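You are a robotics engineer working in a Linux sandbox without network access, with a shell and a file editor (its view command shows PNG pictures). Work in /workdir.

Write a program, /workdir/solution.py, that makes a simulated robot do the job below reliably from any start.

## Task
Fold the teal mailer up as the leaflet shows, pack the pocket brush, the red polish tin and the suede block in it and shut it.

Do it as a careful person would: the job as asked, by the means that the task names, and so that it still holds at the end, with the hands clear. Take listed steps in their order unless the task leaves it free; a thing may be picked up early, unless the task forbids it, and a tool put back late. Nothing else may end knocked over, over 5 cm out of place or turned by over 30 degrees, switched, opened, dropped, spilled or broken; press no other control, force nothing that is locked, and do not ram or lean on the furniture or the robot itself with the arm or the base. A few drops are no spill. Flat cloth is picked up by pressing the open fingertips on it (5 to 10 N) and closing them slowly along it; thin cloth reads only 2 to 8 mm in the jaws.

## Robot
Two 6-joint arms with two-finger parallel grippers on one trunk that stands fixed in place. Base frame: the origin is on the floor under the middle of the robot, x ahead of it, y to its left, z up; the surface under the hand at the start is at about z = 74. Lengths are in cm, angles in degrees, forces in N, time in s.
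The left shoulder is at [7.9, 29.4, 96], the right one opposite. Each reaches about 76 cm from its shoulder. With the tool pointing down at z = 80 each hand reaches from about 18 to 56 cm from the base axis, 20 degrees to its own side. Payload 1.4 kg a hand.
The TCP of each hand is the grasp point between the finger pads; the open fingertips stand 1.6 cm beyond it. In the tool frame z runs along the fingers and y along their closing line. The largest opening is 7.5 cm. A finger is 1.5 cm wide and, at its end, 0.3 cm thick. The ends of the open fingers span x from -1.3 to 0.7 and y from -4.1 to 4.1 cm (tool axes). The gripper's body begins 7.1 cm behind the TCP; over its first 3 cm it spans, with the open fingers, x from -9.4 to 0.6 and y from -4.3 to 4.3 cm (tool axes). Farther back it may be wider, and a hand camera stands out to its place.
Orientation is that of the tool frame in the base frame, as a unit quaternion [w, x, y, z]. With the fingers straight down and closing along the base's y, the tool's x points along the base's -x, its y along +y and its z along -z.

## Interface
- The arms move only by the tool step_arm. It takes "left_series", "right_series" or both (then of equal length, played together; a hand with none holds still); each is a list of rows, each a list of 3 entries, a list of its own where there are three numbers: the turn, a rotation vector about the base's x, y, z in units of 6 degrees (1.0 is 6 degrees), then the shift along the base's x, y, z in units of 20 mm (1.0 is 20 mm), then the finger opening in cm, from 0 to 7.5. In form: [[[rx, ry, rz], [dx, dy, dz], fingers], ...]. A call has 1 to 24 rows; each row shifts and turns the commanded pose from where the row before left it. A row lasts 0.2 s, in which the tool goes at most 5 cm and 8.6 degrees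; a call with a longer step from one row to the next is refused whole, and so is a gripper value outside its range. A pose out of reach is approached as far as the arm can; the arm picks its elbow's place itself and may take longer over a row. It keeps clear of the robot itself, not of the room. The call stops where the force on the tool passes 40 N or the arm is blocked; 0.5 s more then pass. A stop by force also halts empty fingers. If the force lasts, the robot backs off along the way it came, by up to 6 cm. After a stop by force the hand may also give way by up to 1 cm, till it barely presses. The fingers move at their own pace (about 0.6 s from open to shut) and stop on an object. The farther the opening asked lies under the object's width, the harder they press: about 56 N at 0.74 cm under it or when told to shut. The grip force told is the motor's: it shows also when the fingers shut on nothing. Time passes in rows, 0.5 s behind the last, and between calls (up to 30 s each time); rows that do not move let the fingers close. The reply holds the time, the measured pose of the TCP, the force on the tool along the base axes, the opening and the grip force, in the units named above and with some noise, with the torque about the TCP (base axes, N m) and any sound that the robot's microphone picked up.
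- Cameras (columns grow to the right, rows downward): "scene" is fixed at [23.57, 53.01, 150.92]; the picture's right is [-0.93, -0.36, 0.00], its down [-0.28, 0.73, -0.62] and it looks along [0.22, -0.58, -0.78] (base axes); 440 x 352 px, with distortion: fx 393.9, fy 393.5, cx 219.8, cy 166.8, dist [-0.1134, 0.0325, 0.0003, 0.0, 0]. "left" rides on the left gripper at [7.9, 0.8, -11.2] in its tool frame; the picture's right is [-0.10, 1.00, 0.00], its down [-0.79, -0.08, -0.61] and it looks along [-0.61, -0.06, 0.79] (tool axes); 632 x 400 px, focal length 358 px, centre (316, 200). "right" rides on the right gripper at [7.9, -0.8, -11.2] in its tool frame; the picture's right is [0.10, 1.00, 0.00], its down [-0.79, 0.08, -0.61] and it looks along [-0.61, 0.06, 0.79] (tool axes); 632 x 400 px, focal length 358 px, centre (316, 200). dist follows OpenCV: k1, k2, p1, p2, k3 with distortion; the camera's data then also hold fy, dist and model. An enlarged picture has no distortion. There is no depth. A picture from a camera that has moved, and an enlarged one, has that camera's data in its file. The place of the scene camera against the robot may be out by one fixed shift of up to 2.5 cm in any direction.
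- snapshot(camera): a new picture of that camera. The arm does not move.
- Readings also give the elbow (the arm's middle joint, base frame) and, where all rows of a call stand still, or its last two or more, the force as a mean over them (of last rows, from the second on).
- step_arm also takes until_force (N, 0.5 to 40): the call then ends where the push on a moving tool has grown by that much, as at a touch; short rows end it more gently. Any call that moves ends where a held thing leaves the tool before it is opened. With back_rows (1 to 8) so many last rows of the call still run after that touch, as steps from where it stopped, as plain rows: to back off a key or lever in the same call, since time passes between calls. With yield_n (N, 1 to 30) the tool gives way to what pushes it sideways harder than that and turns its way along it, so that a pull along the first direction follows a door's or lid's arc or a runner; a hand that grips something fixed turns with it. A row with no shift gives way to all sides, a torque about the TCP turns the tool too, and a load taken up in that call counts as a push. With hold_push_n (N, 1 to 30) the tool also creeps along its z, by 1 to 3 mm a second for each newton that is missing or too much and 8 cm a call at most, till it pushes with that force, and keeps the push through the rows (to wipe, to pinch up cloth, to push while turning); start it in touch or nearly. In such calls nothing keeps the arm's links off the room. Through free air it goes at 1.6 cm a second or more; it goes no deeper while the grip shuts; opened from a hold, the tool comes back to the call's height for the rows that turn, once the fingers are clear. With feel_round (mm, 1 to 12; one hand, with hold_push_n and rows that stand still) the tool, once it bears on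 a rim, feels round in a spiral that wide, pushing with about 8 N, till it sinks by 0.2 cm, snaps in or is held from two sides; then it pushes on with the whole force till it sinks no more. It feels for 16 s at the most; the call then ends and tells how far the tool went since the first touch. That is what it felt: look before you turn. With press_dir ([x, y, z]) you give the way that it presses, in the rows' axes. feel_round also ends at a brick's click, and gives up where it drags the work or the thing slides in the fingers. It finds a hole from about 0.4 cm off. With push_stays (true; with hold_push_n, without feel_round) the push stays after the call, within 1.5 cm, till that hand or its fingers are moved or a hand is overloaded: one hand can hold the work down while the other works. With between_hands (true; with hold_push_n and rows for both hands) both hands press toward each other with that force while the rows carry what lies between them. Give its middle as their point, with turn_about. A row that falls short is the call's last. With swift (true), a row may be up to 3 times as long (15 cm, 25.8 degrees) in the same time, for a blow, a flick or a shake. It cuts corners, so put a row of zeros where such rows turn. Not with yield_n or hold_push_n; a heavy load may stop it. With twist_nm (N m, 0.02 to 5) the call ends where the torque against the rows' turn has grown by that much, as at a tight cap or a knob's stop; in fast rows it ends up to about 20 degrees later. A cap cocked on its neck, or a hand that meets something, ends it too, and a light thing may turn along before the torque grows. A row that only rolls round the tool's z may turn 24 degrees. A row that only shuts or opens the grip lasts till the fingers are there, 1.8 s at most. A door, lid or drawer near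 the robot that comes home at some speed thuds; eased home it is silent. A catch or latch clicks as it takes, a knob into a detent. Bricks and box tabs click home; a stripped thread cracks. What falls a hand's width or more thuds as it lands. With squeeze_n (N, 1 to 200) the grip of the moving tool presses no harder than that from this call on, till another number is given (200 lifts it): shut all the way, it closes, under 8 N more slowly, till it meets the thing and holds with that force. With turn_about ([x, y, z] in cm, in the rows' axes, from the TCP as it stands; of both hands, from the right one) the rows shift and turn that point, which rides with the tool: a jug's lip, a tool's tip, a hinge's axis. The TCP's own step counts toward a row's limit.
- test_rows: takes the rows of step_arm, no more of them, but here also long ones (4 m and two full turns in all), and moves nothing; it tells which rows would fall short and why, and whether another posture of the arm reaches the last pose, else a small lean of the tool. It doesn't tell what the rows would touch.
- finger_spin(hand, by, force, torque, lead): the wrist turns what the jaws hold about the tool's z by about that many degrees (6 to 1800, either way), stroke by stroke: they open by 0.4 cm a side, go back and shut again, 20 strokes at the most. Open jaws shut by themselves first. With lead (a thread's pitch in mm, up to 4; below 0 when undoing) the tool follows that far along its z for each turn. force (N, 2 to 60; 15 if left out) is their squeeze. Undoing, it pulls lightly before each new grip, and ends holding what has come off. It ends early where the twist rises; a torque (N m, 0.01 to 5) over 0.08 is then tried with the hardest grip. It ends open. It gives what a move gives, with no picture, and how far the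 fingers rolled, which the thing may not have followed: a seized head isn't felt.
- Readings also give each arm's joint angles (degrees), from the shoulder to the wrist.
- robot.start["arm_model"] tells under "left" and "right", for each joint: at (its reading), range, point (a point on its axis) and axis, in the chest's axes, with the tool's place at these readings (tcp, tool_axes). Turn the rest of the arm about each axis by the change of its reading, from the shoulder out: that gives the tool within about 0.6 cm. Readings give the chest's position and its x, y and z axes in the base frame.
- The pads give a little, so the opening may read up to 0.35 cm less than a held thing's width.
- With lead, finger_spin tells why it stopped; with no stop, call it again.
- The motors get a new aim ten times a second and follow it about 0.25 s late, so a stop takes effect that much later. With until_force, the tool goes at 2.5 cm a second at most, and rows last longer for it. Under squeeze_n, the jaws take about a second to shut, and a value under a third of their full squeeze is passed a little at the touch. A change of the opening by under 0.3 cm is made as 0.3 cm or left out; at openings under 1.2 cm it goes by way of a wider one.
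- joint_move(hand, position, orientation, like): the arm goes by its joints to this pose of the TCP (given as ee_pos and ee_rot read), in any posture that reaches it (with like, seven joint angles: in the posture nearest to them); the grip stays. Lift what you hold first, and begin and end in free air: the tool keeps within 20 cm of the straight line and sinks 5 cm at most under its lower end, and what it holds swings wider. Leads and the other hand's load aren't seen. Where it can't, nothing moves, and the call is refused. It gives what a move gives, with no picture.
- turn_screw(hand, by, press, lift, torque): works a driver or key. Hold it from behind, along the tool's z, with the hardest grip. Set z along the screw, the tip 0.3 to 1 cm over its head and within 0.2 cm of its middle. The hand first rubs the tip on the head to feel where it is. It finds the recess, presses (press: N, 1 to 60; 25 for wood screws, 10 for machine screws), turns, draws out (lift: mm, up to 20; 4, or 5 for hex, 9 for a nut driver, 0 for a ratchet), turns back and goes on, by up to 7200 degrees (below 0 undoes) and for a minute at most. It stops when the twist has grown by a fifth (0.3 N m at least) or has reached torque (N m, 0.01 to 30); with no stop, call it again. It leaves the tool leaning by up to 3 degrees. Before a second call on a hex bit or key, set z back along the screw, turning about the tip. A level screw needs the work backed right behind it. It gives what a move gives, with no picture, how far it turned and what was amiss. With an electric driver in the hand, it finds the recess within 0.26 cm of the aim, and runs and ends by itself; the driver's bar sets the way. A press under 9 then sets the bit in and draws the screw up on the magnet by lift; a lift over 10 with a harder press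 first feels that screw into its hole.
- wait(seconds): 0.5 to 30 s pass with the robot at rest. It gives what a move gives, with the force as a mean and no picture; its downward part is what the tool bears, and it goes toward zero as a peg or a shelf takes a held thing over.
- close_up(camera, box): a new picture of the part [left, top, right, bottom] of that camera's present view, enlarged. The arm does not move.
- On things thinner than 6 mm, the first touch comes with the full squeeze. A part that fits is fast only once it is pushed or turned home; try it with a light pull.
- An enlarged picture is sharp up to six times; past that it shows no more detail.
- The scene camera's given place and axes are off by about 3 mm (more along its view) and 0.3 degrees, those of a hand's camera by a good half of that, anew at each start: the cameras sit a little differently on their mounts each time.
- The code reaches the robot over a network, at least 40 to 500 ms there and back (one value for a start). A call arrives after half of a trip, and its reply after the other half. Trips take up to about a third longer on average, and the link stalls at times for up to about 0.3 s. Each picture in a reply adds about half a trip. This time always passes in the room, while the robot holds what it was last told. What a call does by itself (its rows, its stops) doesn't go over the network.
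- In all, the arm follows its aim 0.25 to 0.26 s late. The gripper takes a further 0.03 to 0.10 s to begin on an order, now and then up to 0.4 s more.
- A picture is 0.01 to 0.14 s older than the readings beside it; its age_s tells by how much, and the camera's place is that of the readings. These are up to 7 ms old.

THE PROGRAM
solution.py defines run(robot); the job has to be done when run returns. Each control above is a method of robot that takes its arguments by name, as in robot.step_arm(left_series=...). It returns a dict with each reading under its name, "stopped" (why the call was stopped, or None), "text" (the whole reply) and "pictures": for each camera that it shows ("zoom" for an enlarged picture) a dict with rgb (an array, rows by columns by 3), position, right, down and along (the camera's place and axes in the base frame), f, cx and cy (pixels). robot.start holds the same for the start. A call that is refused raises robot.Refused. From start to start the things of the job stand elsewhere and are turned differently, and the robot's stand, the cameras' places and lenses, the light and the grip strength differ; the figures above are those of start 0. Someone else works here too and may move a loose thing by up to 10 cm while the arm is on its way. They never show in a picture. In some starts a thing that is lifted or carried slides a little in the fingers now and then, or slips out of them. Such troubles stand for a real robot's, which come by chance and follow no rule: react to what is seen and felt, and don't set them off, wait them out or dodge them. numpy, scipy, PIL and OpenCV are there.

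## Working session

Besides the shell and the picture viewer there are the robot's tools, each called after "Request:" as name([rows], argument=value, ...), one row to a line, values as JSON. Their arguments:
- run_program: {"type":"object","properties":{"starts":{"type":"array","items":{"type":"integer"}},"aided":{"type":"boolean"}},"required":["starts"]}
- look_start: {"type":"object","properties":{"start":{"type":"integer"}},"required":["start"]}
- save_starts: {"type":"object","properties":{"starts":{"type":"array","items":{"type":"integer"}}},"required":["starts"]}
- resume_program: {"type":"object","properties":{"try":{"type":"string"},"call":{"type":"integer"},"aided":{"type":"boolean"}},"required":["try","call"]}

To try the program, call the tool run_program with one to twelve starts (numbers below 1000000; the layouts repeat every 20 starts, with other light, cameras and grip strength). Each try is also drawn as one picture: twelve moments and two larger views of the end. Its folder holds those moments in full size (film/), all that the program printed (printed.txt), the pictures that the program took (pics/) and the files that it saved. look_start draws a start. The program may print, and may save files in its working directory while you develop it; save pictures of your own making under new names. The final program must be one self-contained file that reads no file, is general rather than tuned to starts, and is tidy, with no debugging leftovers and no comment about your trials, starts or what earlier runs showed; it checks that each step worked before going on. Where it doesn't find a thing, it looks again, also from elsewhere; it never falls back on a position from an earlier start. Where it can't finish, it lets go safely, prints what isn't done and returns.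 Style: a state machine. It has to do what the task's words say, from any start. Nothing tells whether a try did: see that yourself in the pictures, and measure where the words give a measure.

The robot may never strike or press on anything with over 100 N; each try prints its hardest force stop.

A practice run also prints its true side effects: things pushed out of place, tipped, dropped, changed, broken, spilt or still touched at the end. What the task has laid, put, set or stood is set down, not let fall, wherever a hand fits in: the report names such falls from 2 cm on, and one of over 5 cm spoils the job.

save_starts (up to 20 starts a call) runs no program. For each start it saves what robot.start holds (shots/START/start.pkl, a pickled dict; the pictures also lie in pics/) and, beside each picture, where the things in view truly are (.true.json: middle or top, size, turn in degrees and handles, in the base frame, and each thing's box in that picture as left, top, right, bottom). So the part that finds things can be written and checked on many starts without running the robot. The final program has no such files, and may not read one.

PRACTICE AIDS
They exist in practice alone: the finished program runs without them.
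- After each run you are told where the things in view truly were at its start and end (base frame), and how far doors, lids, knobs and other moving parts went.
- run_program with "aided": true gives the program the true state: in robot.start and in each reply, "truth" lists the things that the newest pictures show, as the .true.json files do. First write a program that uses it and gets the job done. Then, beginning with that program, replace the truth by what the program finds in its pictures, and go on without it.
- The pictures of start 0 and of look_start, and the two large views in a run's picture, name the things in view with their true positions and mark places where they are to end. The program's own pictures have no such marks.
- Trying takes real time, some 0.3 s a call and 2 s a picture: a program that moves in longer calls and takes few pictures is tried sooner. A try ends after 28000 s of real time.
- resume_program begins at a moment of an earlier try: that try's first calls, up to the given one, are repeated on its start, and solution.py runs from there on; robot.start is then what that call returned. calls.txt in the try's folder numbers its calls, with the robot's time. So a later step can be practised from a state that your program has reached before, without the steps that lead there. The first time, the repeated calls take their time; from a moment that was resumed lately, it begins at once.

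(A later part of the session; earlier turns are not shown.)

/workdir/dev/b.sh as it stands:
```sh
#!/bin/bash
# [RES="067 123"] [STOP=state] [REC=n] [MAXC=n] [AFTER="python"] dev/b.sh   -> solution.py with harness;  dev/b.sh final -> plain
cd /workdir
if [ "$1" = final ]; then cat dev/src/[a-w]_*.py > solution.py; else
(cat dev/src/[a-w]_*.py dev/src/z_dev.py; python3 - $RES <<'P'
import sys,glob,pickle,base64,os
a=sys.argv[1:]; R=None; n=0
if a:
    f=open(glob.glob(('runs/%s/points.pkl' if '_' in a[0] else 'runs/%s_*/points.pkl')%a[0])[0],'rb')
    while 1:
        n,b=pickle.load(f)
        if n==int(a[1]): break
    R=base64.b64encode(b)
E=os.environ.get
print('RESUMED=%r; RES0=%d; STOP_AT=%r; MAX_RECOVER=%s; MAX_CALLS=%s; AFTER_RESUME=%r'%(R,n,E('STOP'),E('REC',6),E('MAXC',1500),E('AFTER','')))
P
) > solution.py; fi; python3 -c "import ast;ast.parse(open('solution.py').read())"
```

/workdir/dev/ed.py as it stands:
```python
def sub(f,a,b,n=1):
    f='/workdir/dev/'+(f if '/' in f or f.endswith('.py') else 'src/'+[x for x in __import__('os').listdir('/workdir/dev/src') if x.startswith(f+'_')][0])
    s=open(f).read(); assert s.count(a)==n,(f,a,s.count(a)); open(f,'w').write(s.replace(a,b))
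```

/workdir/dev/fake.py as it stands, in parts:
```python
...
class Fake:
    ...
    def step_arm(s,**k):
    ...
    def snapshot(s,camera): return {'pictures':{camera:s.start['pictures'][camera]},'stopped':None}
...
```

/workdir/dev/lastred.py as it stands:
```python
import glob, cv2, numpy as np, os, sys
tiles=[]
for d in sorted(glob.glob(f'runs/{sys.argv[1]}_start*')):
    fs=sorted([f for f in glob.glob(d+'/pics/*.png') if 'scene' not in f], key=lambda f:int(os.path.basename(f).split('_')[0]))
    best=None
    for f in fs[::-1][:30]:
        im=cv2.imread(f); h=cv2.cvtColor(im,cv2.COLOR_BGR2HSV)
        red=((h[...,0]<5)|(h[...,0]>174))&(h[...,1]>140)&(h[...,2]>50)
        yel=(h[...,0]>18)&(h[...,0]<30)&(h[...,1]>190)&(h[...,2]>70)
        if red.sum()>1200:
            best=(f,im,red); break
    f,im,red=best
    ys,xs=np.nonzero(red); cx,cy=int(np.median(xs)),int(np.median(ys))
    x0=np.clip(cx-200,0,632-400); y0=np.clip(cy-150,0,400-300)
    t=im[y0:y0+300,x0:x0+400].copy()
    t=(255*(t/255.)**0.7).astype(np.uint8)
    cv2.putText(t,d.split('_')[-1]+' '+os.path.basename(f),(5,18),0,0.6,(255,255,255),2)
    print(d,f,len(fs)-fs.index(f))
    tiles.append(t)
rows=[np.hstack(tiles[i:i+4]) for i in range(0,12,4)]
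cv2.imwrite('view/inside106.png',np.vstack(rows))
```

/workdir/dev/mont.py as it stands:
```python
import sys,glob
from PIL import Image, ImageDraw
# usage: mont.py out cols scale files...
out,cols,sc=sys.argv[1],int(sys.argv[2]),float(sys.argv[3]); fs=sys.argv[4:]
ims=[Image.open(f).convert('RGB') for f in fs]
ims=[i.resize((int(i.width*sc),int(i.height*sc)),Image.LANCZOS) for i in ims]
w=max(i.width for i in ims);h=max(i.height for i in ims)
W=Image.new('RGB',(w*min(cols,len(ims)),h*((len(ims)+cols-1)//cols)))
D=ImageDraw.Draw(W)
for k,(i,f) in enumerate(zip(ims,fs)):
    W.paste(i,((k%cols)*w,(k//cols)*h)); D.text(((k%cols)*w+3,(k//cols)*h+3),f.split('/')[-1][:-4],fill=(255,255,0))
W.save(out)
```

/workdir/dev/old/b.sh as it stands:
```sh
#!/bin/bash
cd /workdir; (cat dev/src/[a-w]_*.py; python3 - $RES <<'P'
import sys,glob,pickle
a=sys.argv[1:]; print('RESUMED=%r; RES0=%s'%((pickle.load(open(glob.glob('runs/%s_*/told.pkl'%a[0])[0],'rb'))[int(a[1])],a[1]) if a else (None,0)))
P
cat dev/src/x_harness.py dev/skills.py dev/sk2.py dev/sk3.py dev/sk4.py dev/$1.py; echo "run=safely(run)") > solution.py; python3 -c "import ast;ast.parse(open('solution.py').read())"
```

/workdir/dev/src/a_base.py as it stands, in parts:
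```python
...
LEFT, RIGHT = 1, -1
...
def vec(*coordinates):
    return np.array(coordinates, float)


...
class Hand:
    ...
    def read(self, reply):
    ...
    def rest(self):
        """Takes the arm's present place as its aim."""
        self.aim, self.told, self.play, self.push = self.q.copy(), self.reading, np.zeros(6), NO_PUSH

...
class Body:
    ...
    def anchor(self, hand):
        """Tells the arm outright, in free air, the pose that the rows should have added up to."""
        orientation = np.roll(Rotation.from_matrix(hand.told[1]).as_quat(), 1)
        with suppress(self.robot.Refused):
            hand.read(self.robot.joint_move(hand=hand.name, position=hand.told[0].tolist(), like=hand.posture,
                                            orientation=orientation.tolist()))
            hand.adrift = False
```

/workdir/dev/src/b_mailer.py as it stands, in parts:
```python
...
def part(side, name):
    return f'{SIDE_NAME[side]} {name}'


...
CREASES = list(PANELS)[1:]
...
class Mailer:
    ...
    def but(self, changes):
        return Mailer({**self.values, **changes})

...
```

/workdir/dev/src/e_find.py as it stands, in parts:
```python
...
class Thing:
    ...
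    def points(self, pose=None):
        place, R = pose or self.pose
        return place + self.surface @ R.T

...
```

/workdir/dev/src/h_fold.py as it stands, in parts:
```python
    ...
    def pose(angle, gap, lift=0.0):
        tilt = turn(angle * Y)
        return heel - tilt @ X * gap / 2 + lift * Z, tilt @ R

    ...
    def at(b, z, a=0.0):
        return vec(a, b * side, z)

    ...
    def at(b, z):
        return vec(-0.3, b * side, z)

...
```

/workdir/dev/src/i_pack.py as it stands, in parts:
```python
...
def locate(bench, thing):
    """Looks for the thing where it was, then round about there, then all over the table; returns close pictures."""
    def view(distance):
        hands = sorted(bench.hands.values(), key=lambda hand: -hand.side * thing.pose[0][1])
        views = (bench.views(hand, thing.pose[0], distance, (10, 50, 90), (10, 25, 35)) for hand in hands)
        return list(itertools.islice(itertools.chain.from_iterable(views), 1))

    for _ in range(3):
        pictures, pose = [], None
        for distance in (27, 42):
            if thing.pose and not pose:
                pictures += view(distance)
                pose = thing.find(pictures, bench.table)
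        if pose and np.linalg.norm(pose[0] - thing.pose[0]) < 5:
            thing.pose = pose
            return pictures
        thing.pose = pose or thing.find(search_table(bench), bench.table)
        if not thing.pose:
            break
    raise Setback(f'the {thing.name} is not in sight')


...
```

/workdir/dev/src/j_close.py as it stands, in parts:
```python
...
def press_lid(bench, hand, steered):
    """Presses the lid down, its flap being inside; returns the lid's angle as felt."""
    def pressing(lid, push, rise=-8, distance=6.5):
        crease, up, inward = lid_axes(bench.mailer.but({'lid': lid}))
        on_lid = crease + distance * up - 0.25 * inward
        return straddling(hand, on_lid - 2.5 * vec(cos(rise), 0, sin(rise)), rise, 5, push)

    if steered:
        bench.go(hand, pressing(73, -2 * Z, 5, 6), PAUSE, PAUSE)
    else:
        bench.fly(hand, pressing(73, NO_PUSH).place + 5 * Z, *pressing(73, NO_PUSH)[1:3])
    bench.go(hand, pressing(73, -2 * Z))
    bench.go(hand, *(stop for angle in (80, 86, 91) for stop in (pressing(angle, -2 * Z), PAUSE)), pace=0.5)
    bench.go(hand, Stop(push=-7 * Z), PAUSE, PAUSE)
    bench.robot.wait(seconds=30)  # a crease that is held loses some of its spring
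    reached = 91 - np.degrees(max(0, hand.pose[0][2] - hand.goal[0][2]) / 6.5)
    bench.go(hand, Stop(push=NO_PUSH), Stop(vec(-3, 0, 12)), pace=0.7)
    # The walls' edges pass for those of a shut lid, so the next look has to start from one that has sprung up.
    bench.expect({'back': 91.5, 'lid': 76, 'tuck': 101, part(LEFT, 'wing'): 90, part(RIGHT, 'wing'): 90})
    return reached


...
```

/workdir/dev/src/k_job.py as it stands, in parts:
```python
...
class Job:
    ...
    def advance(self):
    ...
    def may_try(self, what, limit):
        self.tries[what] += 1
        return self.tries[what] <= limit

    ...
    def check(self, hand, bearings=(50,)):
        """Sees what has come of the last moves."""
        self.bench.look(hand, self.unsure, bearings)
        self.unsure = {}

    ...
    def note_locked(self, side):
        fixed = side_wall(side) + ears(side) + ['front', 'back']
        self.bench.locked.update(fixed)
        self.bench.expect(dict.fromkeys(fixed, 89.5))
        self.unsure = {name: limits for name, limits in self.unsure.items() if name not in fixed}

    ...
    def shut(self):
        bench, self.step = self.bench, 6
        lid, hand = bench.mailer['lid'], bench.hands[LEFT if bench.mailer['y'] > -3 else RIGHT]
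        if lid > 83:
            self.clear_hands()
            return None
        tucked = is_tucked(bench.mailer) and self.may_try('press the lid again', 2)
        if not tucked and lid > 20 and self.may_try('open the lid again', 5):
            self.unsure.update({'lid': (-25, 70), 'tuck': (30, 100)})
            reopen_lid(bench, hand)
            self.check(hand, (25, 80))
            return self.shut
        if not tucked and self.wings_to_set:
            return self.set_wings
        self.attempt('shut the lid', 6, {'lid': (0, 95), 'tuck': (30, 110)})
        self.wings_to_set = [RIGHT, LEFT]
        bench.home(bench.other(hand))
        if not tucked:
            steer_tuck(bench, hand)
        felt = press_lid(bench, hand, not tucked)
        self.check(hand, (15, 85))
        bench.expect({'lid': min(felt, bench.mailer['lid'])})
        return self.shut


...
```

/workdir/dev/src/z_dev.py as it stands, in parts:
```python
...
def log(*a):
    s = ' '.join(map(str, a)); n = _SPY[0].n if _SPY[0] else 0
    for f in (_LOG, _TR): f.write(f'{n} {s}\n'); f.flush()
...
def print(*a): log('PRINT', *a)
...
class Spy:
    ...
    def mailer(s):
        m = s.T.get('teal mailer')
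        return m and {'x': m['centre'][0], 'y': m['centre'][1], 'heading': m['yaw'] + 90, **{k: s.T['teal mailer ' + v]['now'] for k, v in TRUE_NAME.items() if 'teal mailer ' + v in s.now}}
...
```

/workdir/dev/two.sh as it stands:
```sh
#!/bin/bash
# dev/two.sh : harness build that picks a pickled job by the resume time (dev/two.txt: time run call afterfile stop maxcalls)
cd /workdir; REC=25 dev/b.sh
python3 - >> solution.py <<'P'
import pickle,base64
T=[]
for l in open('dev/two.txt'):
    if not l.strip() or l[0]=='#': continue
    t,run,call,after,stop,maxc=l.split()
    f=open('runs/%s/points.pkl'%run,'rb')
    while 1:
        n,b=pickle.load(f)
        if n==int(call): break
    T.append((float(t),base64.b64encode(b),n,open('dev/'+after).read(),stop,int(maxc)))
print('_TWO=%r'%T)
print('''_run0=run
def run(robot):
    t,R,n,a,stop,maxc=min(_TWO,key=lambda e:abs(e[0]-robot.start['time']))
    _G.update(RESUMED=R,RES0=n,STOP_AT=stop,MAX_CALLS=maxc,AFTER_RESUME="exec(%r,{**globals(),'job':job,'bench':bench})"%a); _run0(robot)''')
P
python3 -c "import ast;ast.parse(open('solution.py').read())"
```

```bash
cd /workdir && tail -2 runs/120_start307/log.txt | cut -c1-150; cat > dev/aft307.py <<'P'
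R=bench.robot
def say(w):
    R.snapshot(camera='scene'); t=R.mailer() or {}; T=R.T
    log('T',w,' '.join('%s %.1f'%(k,T['teal mailer '+k]['now']) for k in ('lid','tuck flap','left lid wing','right lid wing','back wall') if 'teal mailer '+k in R.now), [(n,T[n]['centre']) for n in R.now if not n.startswith('teal') and 'centre' in T[n]])
for h in bench.hands.values(): h.read(R.start)
say('pressed')
R.snapshot(camera='left'); log('T', [(n,R.T[n].get('now')) for n in R.now if 'lid' in n or 'tuck' in n], bench.hands[LEFT].pose[0])
z=[[0,0,0],[0,0,0],5]
for k in range(3):
    r=R.step_arm(left_series=[[[0,0,0],[0,0,.35],5]]*4+[z]); R.snapshot(camera='left'); log('T up', [(n,R.T[n].get('now')) for n in R.now if n.endswith(('lid','flap'))])
for h in bench.hands.values(): h.read(r); h.rest(); bench.body.anchor(h)
bench.mailer=bench.mailer.but({**dict.fromkeys(CREASES,89.5),'x':44.2,'y':.1,'heading':0,'back':91.5,'lid':76,'tuck':101,part(1,'wing'):90,part(-1,'wing'):90})
job.note_locked(LEFT); job.note_locked(RIGHT); bench.mailer=bench.mailer.but({'back':91.5})
bench.packed=list(bench.things)
for t in bench.things: t.pose=(bench.mailer.at(vec(0,0,1)),np.eye(3))
job.unsure={'lid': (0, 95), 'tuck': (30, 110)}; job.check(bench.hands[LEFT],(15,85)); job.tries['shut the lid']=1
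job.state=job.shut
P
python3 - <<'P'
import pickle
f=open('/workdir/runs/120_start307/points.pkl','rb')
try:
    while 1: n,b=pickle.load(f)
except EOFError: pass
open('/workdir/dev/two.txt','w').write(f'1097 120_start307 {n} aft307.py none {n+60}\n'); print(n)
P
dev/two.sh
```

```text
141 STATE clear_way t=218 
141 STATE loosen_creases t=218 
141
```

Request:
resume_program(try="119_start307", call=572, aided=true)

```text
start 307: the program ran to its end; ended at 1162 s after 25 calls; force stops 0; side effects: none; picture: runs/121_start307/film.png
truly, at the start (base frame, cm): teal mailer middle [32.3, 11.1, 74.1], turned -73.0 degrees; pocket brush middle [59.0, 40.8, 75.0], turned -9.0 degrees; teal mailer inside top [32.7, 11.2, 74.2], turned -73.0 degrees; red polish tin middle [42.6, -21.5, 74.9], turned -23.0 degrees; suede block middle [41.9, -13.3, 74.9], turned -69.0 degrees; teal mailer left back ear middle [36.4, 22.7, 74.1], turned to 0.0 degrees (shut 90.0, open 0.0); teal mailer right front ear middle [28.2, -0.5, 74.1], turned to -0.0 degrees (shut 90.0, open 0.0); teal mailer left outer wall middle [29.2, 21.4, 74.1], turned to -0.0 degrees (shut 90.0, open 0.0); teal mailer left wall top middle [28.4, 24.1, 74.1], turned to -0.0 degrees (shut 90.0, open 0.0); teal mailer left inner wall middle [27.6, 26.7, 74.1], turned to -0.0 degrees (shut 90.0, open 0.0); teal mailer right wall top middle [36.2, -1.8, 74.1], turned to -0.0 degrees (shut 90.0, open 0.0); teal mailer right inner wall middle [37.0, -4.5, 74.1], turned to -0.0 degrees (shut 90.0, open 0.0); teal mailer back wall middle [39.5, 13.3, 74.1], turned to -0.0 degrees (shut 90.0, open 0.0); teal mailer right outer wall middle [35.4, 0.9, 74.1], turned to -0.0 degrees (shut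 90.0, open 0.0); teal mailer left lid wing middle [44.0, 24.2, 74.1], turned to 0.0 degrees (shut 90.0, open 0.0); teal mailer left front ear middle [22.5, 18.5, 74.1], turned to -0.0 degrees (shut 90.0, open 0.0)
truly, at the end (base frame, cm): teal mailer left wall top middle [43.8, 8.4, 79.3], turned to 94.3 degrees (shut 90.0, open 0.0); teal mailer right wall top middle [43.6, -7.4, 79.3], turned to 96.5 degrees (shut 90.0, open 0.0); teal mailer left outer wall middle [43.8, 8.6, 76.7], turned to 89.5 degrees (shut 90.0, open 0.0); teal mailer left lid wing middle [43.7, 7.8, 77.3], turned to 89.0 degrees (shut 90.0, open 0.0); teal mailer right outer wall middle [43.6, -7.6, 76.7], turned to 89.5 degrees (shut 90.0, open 0.0); teal mailer right lid wing middle [43.6, -6.7, 77.3], turned to 91.7 degrees (shut 90.0, open 0.0); teal mailer right inner wall middle [43.6, -7.1, 76.7], turned to 82.7 degrees (shut 90.0, open 0.0); teal mailer tuck flap middle [39.0, 0.5, 76.8], turned to 89.2 degrees (shut 90.0, open 0.0); teal mailer front wall middle [38.8, 0.5, 76.7], turned to 89.3 degrees (shut 90.0, open 0.0); teal mailer lid middle [43.7, 0.5, 79.2], turned to 90.3 degrees (shut 90.0, open 0.0); teal mailer back wall middle [48.5, 0.4, 76.7], turned to 91.1 degrees (shut 90.0, open 0.0); leaflet middle [67.5, 10.9, 87.3], turned -92.0 degrees
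truly, parts that move: teal mailer left back ear turns from 90 (shut) to 0 (open) degrees: 0 at the start, -53.1 to 168.4 on the way, 89.4 at the end; teal mailer right front ear turns from 90 (shut) to 0 (open) degrees: -0 at the start, -0 to 164.8 on the way, 89.4 at the end; teal mailer left outer wall turns from 90 (shut) to 0 (open) degrees: -0 at the start, -0 to 90.5 on the way, 89.5 at the end; teal mailer left wall top turns from 90 (shut) to 0 (open) degrees: -0 at the start, -0 to 103.3 on the way, 94.3 at the end; teal mailer left inner wall turns from 90 (shut) to 0 (open) degrees: -0 at the start, -0 to 108.3 on the way, 84.9 at the end; teal mailer right wall top turns from 90 (shut) to 0 (open) degrees: -0 at the start, -0 to 103.5 on the way, 96.5 at the end; teal mailer right inner wall turns from 90 (shut) to 0 (open) degrees: -0 at the start, -0 to 107.1 on the way, 82.7 at the end; teal mailer back wall turns from 90 (shut) to 0 (open) degrees: -0 at the start, -0 to 166 on the way, 91.1 at the end
```

```bash
cd /workdir; cut -c1-220 runs/121_start307/trace.txt
```

```text
142 T pressed lid 91.1 tuck flap 89.2 left lid wing 89.0 right lid wing 91.7 [('pocket brush', [44.9, 5.0, 75.2]), ('red polish tin', [45.8, 0.6, 75.1]), ('suede block', [44.2, -4.5, 75.1])]
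143 T [('teal mailer left lid wing', 89.0), ('teal mailer lid', 91.1), ('teal mailer right lid wing', 91.7), ('teal mailer tuck flap', 89.2)] [39.9 -0.3 79.7]
145 T up [('teal mailer lid', 90.9), ('teal mailer tuck flap', 89.1)]
147 T up [('teal mailer lid', 82.0), ('teal mailer tuck flap', 96.6)]
149 T up [('teal mailer lid', 75.4), ('teal mailer tuck flap', 100.7)]
150  anchor left False [0 0 -0] [0 0 0]
151  anchor right False [0 0 -0] [0.1 0.1 0.1]
152   <module>:15/check |l e[0.2 -0.2 0 ] F[0 0 -1] g7.4 | M[43.7 0.5 0.1 -1 0 ] F=89 L=75 T=101 LO=90 LFE=89 LW=89 RO=90 RT=96 RI=83 RFE=89 RW=92 brush[44.5 5.3 75.2 -1 0 ] tin[45.3 0.9 75.1 205 0 ] block[43.7 -4.1 75.1
154   <module>:15/check |l e[-0.1 -0.2 -0.3] F[0 0 1] g7.4 | B=91 LT=94 LI=85 LBE=89
155  saw <module>:15/check [43.5 0.1 -1 ] d[-0.2 -0.4 0 ] L=75(75) T=104(101) LT=90(94) RT=90(96) m104/0.86 0.4s
155 STATE shut t=1110 
156   press_lid:10/fly |l e[0.1 0 -0.1] F[0 -1 -0] g5.0 | 
157   press_lid:11 |l e[-0.3 0.2 -0.6] F[0 -1 -3] g5.0 | L=81 T=97
158   press_lid:12 |l e[-0.1 0.1 0.2] F[0 -2 -7] g4.9 | L=91 T=90
159   press_lid:13 |l e[-0.1 0.2 0.1] F[0 -1 -11] g4.9 | 
161   press_lid:16 |l e[0 0 0.1] F[0 0 -0] g5.0 | 
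162   shut:20/check |l e[0.2 -0.1 0.1] F[0 0 -1] g7.4 | 
164   shut:20/check |l e[-0.1 0.1 -0.1] F[0 0 2] g7.4 | 
165  saw shut:20/check [43.5 0.1 -0.9] d[-0.2 -0.4 0.1] L=89(90) T=110(89) LT=90(94) RT=90(96) m106/0.91 0.3s
165 STATE shut t=1158 
166   clear_hands:14/home |l e[0.1 0 0 ] F[0 0 -1] g7.4 | RBE=89
166 DONE t=1162 {'X': 44, 'Y': 0, 'H': -1, 'LO': 90, 'LT': 94, 'LFE': 89, 'LBE': 89, 'LW': 89, 'RO': 90, 'RT': 96, 'RI': 83, 'RFE': 89, 'RBE': 89, 'RW': 92}
```

```bash
cd /workdir && python3 - <<'P'
exec(open('/workdir/dev/ed.py').read())
sub('j', """    bench.robot.wait(seconds=30)  # a crease that is held loses some of its spring
""", """    for _ in range(3):
        bench.robot.wait(seconds=30)  # a crease that is held loses some of its spring
""")
sub('k', "self.may_try('press the lid again', 2)", "self.may_try('press the lid again', 3)")
P
cp dev/aft307.py dev/aft307b.py; cat >> dev/aft307b.py <<'P'
job.advance(); say('released')
for k in range(6): R.wait(seconds=30); say('later')
P
sed -i 's/aft307.py/aft307b.py/' dev/two.txt; dev/two.sh; grep -n "Trying" -B2 -A2 runs/119_start317/printed.txt runs/119_start305/printed.txt | cut -c1-200; python3 dev/lastred.py 119 >/dev/null; awk 'NR>1{print $1,$2,$4,$2-p} {p=$2}' runs/119_start317/calls.txt | head -0; sed -n 1,12p dev/pmap.py | cut -c1-200
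```

```text
runs/119_start317/printed.txt:1:Trying again: stopped in row 3 (left hand): the force on the tool passed its limit at 40 N (the readings are from after the stop); the commanded pose is now the measure
runs/119_start317/printed.txt-2-The mailer is folded, packed and shut.
--
runs/119_start305/printed.txt:1:Trying again: row 2 (row 2: the arm would meet the other arm; short by 0.5 cm and 0.0 degrees)
runs/119_start305/printed.txt:2:Trying again: stopped in row 4 (right hand): the held thing left the tool; the commanded pose is now the measured one
runs/119_start305/printed.txt-3-The mailer is folded, packed and shut.
import sys,glob,os
d='/workdir/runs/'+sys.argv[1]
pics=sorted([os.path.basename(f)[:-4] for f in glob.glob(d+'/pics/*.png') if not os.path.basename(f).startswith('000')],key=lambda s:int(s.split('_')[0]))
sn=[l.split()[0] for l in open(d+'/calls.txt') if 'snapshot' in l]
print(len(pics),len(sn),' '.join(f'{p}={c}' for p,c in zip(pics,sn) if int(sys.argv[2])<=int(p.split('_')[0])<=int(sys.argv[3])))
```

Request:
resume_program(try="119_start307", call=572, aided=true)

```text
start 307: the program ran to its end; ended at 1407 s after 40 calls; force stops 0; side effects: none; picture: runs/122_start307/film.png
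truly, at the start (base frame, cm): teal mailer middle [32.3, 11.1, 74.1], turned -73.0 degrees; pocket brush middle [59.0, 40.8, 75.0], turned -9.0 degrees; teal mailer inside top [32.7, 11.2, 74.2], turned -73.0 degrees; red polish tin middle [42.6, -21.5, 74.9], turned -23.0 degrees; suede block middle [41.9, -13.3, 74.9], turned -69.0 degrees; teal mailer left back ear middle [36.4, 22.7, 74.1], turned to 0.0 degrees (shut 90.0, open 0.0); teal mailer right front ear middle [28.2, -0.5, 74.1], turned to -0.0 degrees (shut 90.0, open 0.0); teal mailer left outer wall middle [29.2, 21.4, 74.1], turned to -0.0 degrees (shut 90.0, open 0.0); teal mailer left wall top middle [28.4, 24.1, 74.1], turned to -0.0 degrees (shut 90.0, open 0.0); teal mailer left inner wall middle [27.6, 26.7, 74.1], turned to -0.0 degrees (shut 90.0, open 0.0); teal mailer right wall top middle [36.2, -1.8, 74.1], turned to -0.0 degrees (shut 90.0, open 0.0); teal mailer right inner wall middle [37.0, -4.5, 74.1], turned to -0.0 degrees (shut 90.0, open 0.0); teal mailer back wall middle [39.5, 13.3, 74.1], turned to -0.0 degrees (shut 90.0, open 0.0); teal mailer right outer wall middle [35.4, 0.9, 74.1], turned to -0.0 degrees (shut 90.0, open 0.0); teal mailer left lid wing middle [44.0, 24.2, 74.1], turned to 0.0 degrees (shut 90.0, open 0.0); teal mailer left front ear middle [22.5, 18.5, 74.1], turned to -0.0 degrees (shut 90.0, open 0.0)
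truly, at the end (base frame, cm): teal mailer left wall top middle [43.9, 8.3, 79.3], turned to 94.3 degrees (shut 90.0, open 0.0); teal mailer right wall top middle [43.5, -7.4, 79.3], turned to 96.4 degrees (shut 90.0, open 0.0); teal mailer left outer wall middle [43.9, 8.5, 76.7], turned to 89.5 degrees (shut 90.0, open 0.0); teal mailer right outer wall middle [43.5, -7.7, 76.7], turned to 89.5 degrees (shut 90.0, open 0.0); teal mailer left lid wing middle [43.9, 7.7, 77.2], turned to 89.0 degrees (shut 90.0, open 0.0); teal mailer right inner wall middle [43.5, -7.2, 76.7], turned to 82.7 degrees (shut 90.0, open 0.0); teal mailer right lid wing middle [43.4, -6.8, 77.2], turned to 91.7 degrees (shut 90.0, open 0.0); teal mailer front wall middle [38.8, 0.6, 76.7], turned to 89.4 degrees (shut 90.0, open 0.0); teal mailer tuck flap middle [39.0, 0.6, 76.7], turned to 88.6 degrees (shut 90.0, open 0.0); teal mailer lid middle [43.7, 0.4, 79.1], turned to 90.9 degrees (shut 90.0, open 0.0); teal mailer back wall middle [48.5, 0.3, 76.7], turned to 91.1 degrees (shut 90.0, open 0.0); leaflet middle [67.5, 10.9, 87.3], turned -92.0 degrees
truly, parts that move: teal mailer left back ear turns from 90 (shut) to 0 (open) degrees: 0 at the start, 0 to 0 on the way, 0 at the end; teal mailer right front ear turns from 90 (shut) to 0 (open) degrees: -0 at the start, -0 to -0 on the way, -0 at the end; teal mailer left outer wall turns from 90 (shut) to 0 (open) degrees: -0 at the start, -0 to 89.5 on the way, 89.5 at the end; teal mailer left wall top turns from 90 (shut) to 0 (open) degrees: -0 at the start, -0 to 94.3 on the way, 94.3 at the end; teal mailer left inner wall turns from 90 (shut) to 0 (open) degrees: -0 at the start, -0 to 84.9 on the way, 84.9 at the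 end; teal mailer right wall top turns from 90 (shut) to 0 (open) degrees: -0 at the start, -0 to 96.5 on the way, 96.4 at the end; teal mailer right inner wall turns from 90 (shut) to 0 (open) degrees: -0 at the start, -0 to 82.7 on the way, 82.7 at the end; teal mailer back wall turns from 90 (shut) to 0 (open) degrees: -0 at the start, -0 to 91.4 on the way, 91.1 at the end
```

View /workdir/view/inside106.png

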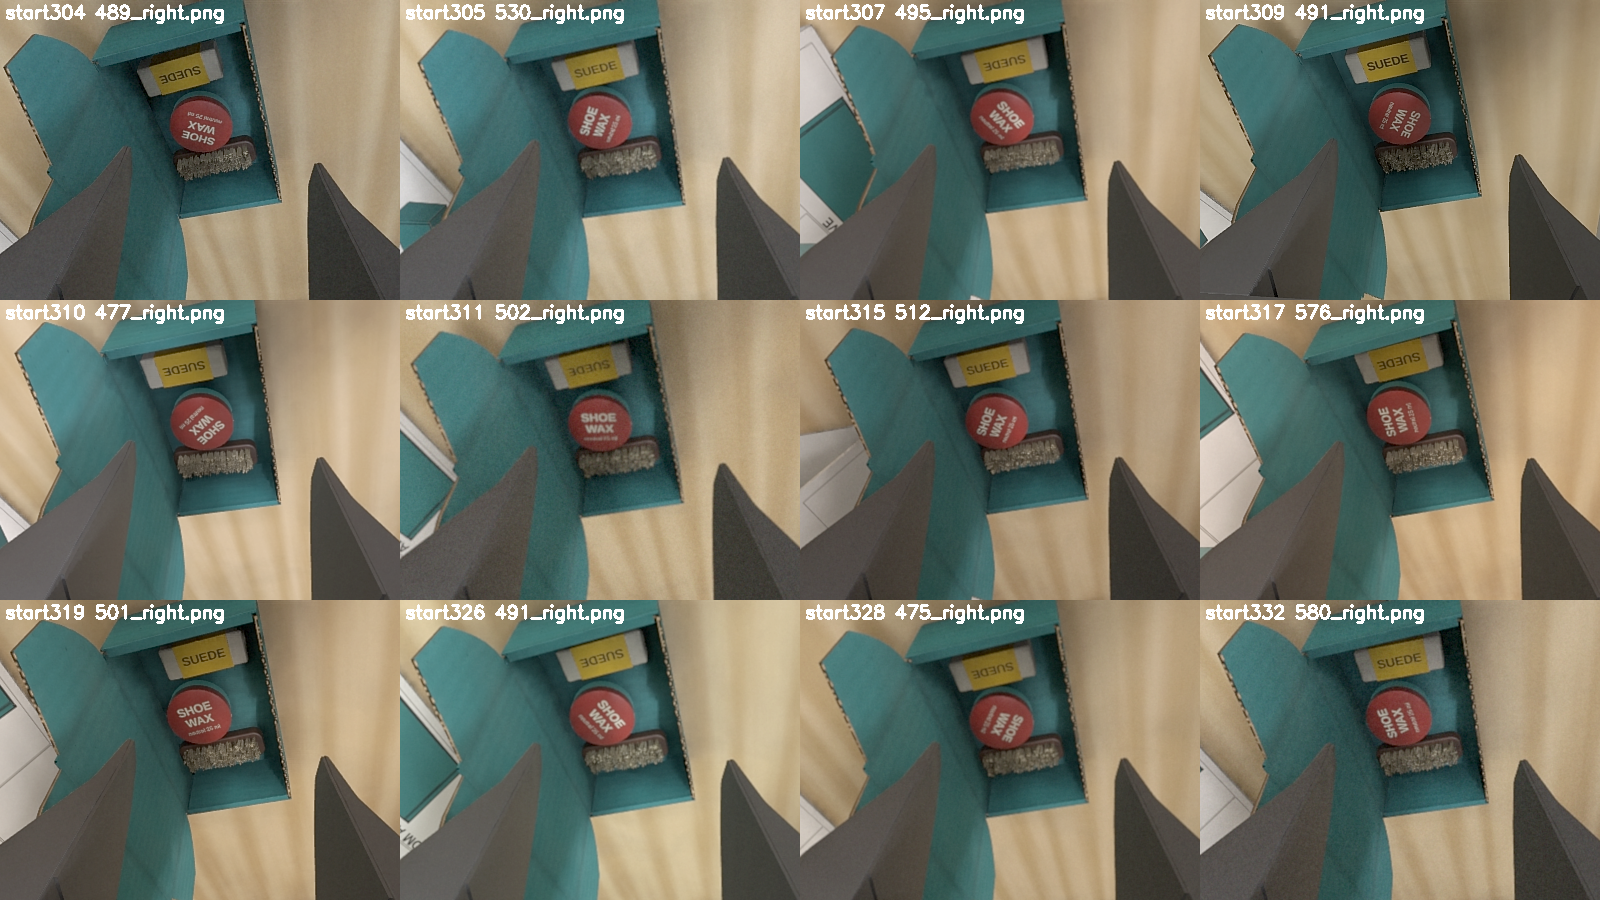

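```bash
cd /workdir; grep " T " runs/122_start307/log.txt | tail -3 | cut -c1-90; for s in 317 305; do awk '{c=substr($4,1,2); if($4=="snapshot")c="S"; else if($4=="step_arm")c="."; else if($4=="joint_move")c="J"; printf "%s%s", ($1%50==1? "\n"$1" t"$2" ":""), c}' runs/119_start$s/calls.txt; echo; done; grep -v "step_arm$\|snapshot$\|joint_move$" runs/119_start317/calls.txt | head; grep -h "force on the tool" runs/09*/log.txt runs/1*/log.txt -A3 | grep SETBACK | cut -c1-40,150-300 | head
```

```text
176 T later lid 90.9 tuck flap 88.6 left lid wing 89.0 right lid wing 91.7 back wall 91.1 
178 T later lid 90.9 tuck flap 88.6 left lid wing 89.0 right lid wing 91.7 back wall 91.1 
180 T later lid 90.9 tuck flap 88.6 left lid wing 89.0 right lid wing 91.7 back wall 91.1 

1 t1.4 .SS.SS.SS.SS.SS.SS..S.S.S.S.S.S.S.S..S.S.S.S.S.S.S
51 t68.4 .S.......S........S......S.......S.......S.......S
101 t192.7 .......S.......S.......S..S.S.S.S.S.S.S.S..S.S.S.S
151 t287.8 .S.S.S.S.S.S..........S.S.S.S..........S.S.S.S....
201 t373.7 ......S.S.......S.S................S.S............
251 t468.7 ...S.S.........S.S.........S............S.......S.
301 t589.5 ..S......S............S.......S.S......S..........
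351 t699.3 ..................S.S......S.S....................
401 t810.3 .....S.S...S..S.S.S.....J...J.S.S..S..S.S.S......S
451 t896.7 ..SS........S..S.S.S......S..SS.........S..S.S.S..
501 t989.5 ....S..SS........S..S.....S.........S.........S.S.
551 t1092.0 ..............S.S....S.S.S.S.......S.S.......S.S..
601 t1189.1 S.S.....S..S...S.....wa..S.S...

1 t1.7 .SS.SS.SS.SS.SS.SS..S.S.S..S..S............J.S.S.J
51 t89.5 S.S.......J.....J.S.S.S.S..........S.S......S.....
101 t201.2 .S.......S.......S..S.S.S.S.S.S.S.S..S.S.S.S.S.S.S
151 t298.2 .S..S.S..........S.S.S.S..........S.S......S.S....
201 t408.8 ............S.S...............S.S.........S.S.....
251 t528.8 ....S............S.......S...S......S............S
301 t653.5 .......S.S......S...........................S.S...
351 t778.2 ...S.S..........................S.S....S..S.S.S...
401 t890.0 ...S..SS........S..S.S.S......S..SS........S..S.S.
451 t988.0 S......S..SS........S..S.....S........S........S.S
501 t1102.8 ...............S.S............S.S....S.S.S.S......
551 t1203.0 .S.S..S.S.....S..S...S.....wa..S.S......
622 1265.3 s wait
251 SETBACK stopped in row 4 (right handis now the measured one ['advance', 'fold_ears', 'hold_for', 'hold_front', 'go', 'move', 'play', 'halt']
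```

View /workdir/runs/119_start317/film.png

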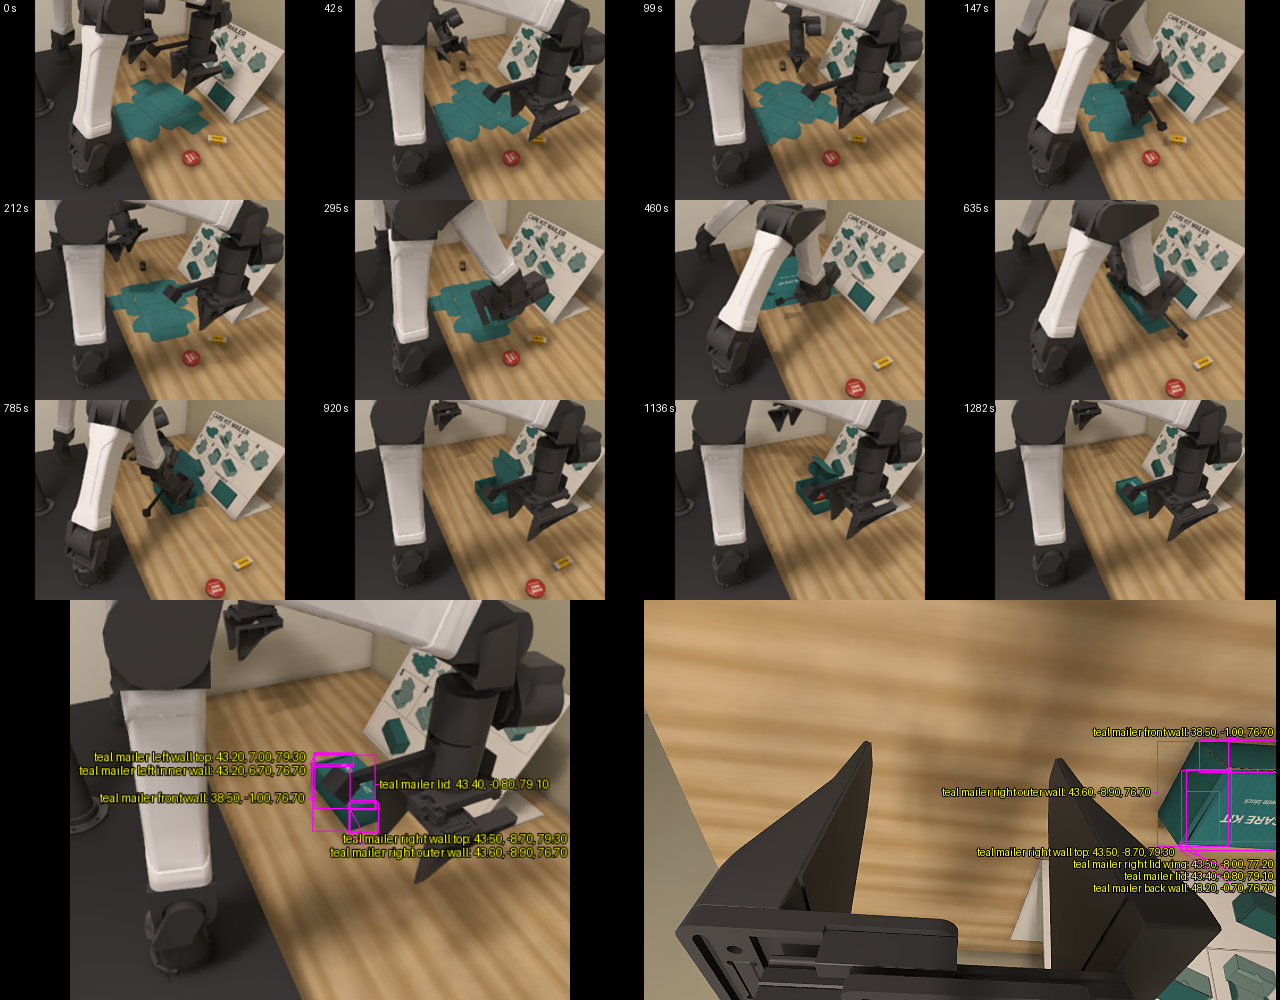

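```bash
cd /workdir && sed -n 408,446p runs/119_start317/calls.txt | awk '{printf "%s:%s:%s  ", $1,$2,substr($4,1,4)}'; echo; python3 dev/pmap.py 119_start317 440 490; sed -n '/^def pick_up/,/^def /p' dev/src/g_prepare.py
```

```text
408:823.2:snap  409:826.5:step  410:829.4:step  411:831.4:step  412:831.6:snap  413:835.1:step  414:838.3:step  415:838.5:snap  416:840.4:step  417:840.6:snap  418:842.6:step  419:842.8:snap  420:844.4:step  421:846.0:step  422:846.9:step  423:848.7:step  424:851.0:step  425:851.9:join  426:852.9:step  427:854.6:step  428:857.7:step  429:858.6:join  430:861.6:step  431:861.8:snap  432:864.4:step  433:864.6:snap  434:868.3:step  435:871.5:step  436:871.6:snap  437:874.9:step  438:878.0:step  439:878.3:snap  440:880.1:step  441:880.4:snap  442:882.3:step  443:882.5:snap  444:883.9:step  445:885.3:step  446:889.2:step  
138 138 456_left=406 458_left=408 463_left=412 466_right=415 468_left=417 470_left=419 482_right=431 484_right=433 488_left=436
```

```bash
cd /workdir && P=runs/119_start317/pics; python3 dev/mont.py view/a.png 3 0.8 $P/468_left.png $P/470_left.png $P/482_right.png $P/488_left.png $P/49[1-6]_left.png; grep -n "def pick_up" -A42 dev/src/*.py | cut -d- -f3- | cut -c1-125
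```

```text
dev/src/i_pack.py:84:def pick_up(bench, thing, grasp, pictures):
    """Grips the thing, which the pictures show, and lifts it a little."""
    hand, out = grasp.hand, way_out(grasp.R)
    hand.finger = 0.0
    bench.travel(hand, grasp.place + 8 * out, grasp.R, grasp.opening)
    judges = [thing.judge(picture, bench.mailer) for picture in [bench.picture(hand)] + pictures]
    score, seen = thing.fitted(judges[:1], thing.pose, (X, Y), Z)
    elsewhere = score > max(0.3, 2.2 * judges[0](thing.pose)) and np.linalg.norm(seen[0] - thing.pose[0]) > 1.5
    if score < -0.1 or elsewhere:
        raise Setback(f'the {thing.name} has been moved')
    place = grasp.place + thing.fitted(judges, thing.pose, (X, Y), Z)[1][0] - thing.pose[0]
    bench.move(hand, Stop(place + 3 * out))
    bench.move(hand, Stop(place), pace=1)
    bench.move(hand, Stop(opening=0), *[PAUSE] * 5, squeeze_n=GRIP_SQUEEZE)
    bench.loads[hand] = thing, grasp.held
    if not 1.2 < hand.gap < grasp.width + 0.35:
        let_go(bench, hand)
        raise Setback(f'the fingers missed the {thing.name}')
    bench.move(hand, Stop(place + Z), Stop(place + 4.5 * out), pace=1.2)


def resting(thing, held, R, spot):
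    """The hand's place at which the thing in it rests on the spot."""
    points = thing.points(held) @ R.T
    return spot - [*points[:, :2].mean(axis=0), points[:, 2].min()]


def let_go(bench, hand, spare=1.6):
    """Opens the fingers by so much and draws them up from the thing."""
    (thing, held), (place, R) = bench.loads.pop(hand), hand.pose
    x, y, _ = place + R @ held[0]
    thing.pose = thing.lying(x, y, bearing(R @ held[1] @ X))
    bench.move(hand, Stop(opening=min(OPEN, hand.gap + spare), push=NO_PUSH), PAUSE, PAUSE, squeeze_n=FULL_SQUEEZE)
    bench.move(hand, Stop(hand.goal[0] + 2 * Z), pace=1)


def blank_way(bench):
    """Points of the table that the mailer covers or has yet to be shoved across."""
    if bench.mailer['back'] > 45:
        return bench.mailer.points()
    way = on_the_way(bench.mailer, steps_to(bench.mailer, sideways_goal(bench)), 10)
    return np.vstack([mailer.points()[::2] for mailer in way])
```

View /workdir/view/a.png

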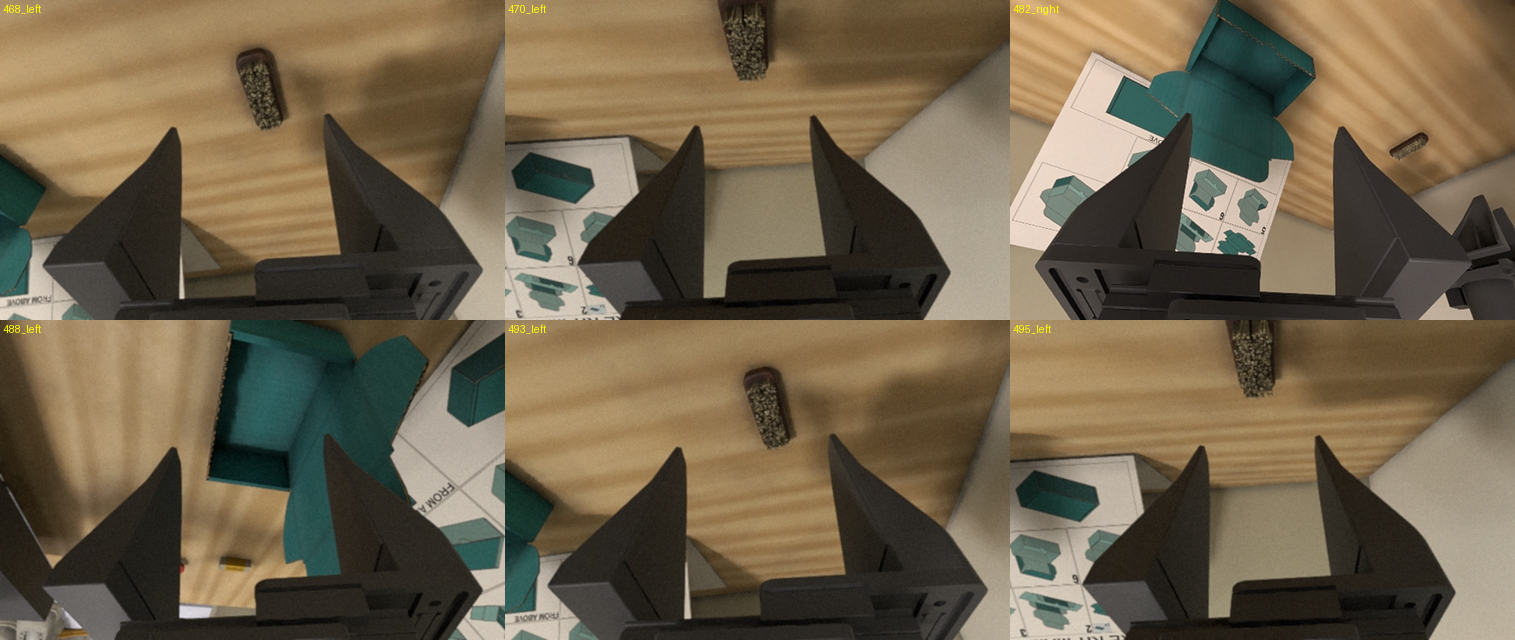

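```bash
cd /workdir && dev/b.sh final && cp solution.py dev/final_123.py && cp -r dev/src dev/src_bak123 && awk 'length>120' solution.py | wc -l; diff dev/final_119.py solution.py; grep -nE "open\(|truth|pickle|import " solution.py
```

```text
0
2299c2299,2300
<     bench.robot.wait(seconds=30)  # a crease that is held loses some of its spring
---
>     for _ in range(3):
>         bench.robot.wait(seconds=30)  # a crease that is held loses some of its spring
2302c2303,2304
<     bench.expect({'back': 91.5, 'lid': reached, 'tuck': 179 - reached, part(LEFT, 'wing'): 90, part(RIGHT, 'wing'): 90})
---
>     # The walls' edges pass for those of a shut lid, so the next look has to start from one that has sprung up.
>     bench.expect({'back': 91.5, 'lid': 76, 'tuck': 101, part(LEFT, 'wing'): 90, part(RIGHT, 'wing'): 90})
2633c2635
<         tucked = is_tucked(bench.mailer) and self.may_try('press the lid again', 2)
---
>         tucked = is_tucked(bench.mailer) and self.may_try('press the lid again', 3)
2641c2643
<         self.attempt('shut the lid', 6, {'lid': (0, 95), 'tuck': (30, 100)})
---
>         self.attempt('shut the lid', 6, {'lid': (0, 95), 'tuck': (30, 110)})
7:import itertools
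8:from collections import Counter, namedtuple
9:from contextlib import suppress
11:import cv2
12:import numpy as np
13:from scipy.ndimage import distance_transform_edt, map_coordinates
14:from scipy.optimize import least_squares, minimize
15:from scipy.spatial import cKDTree
16:from scipy.spatial.distance import cdist
17:from scipy.spatial.transform import Rotation
```

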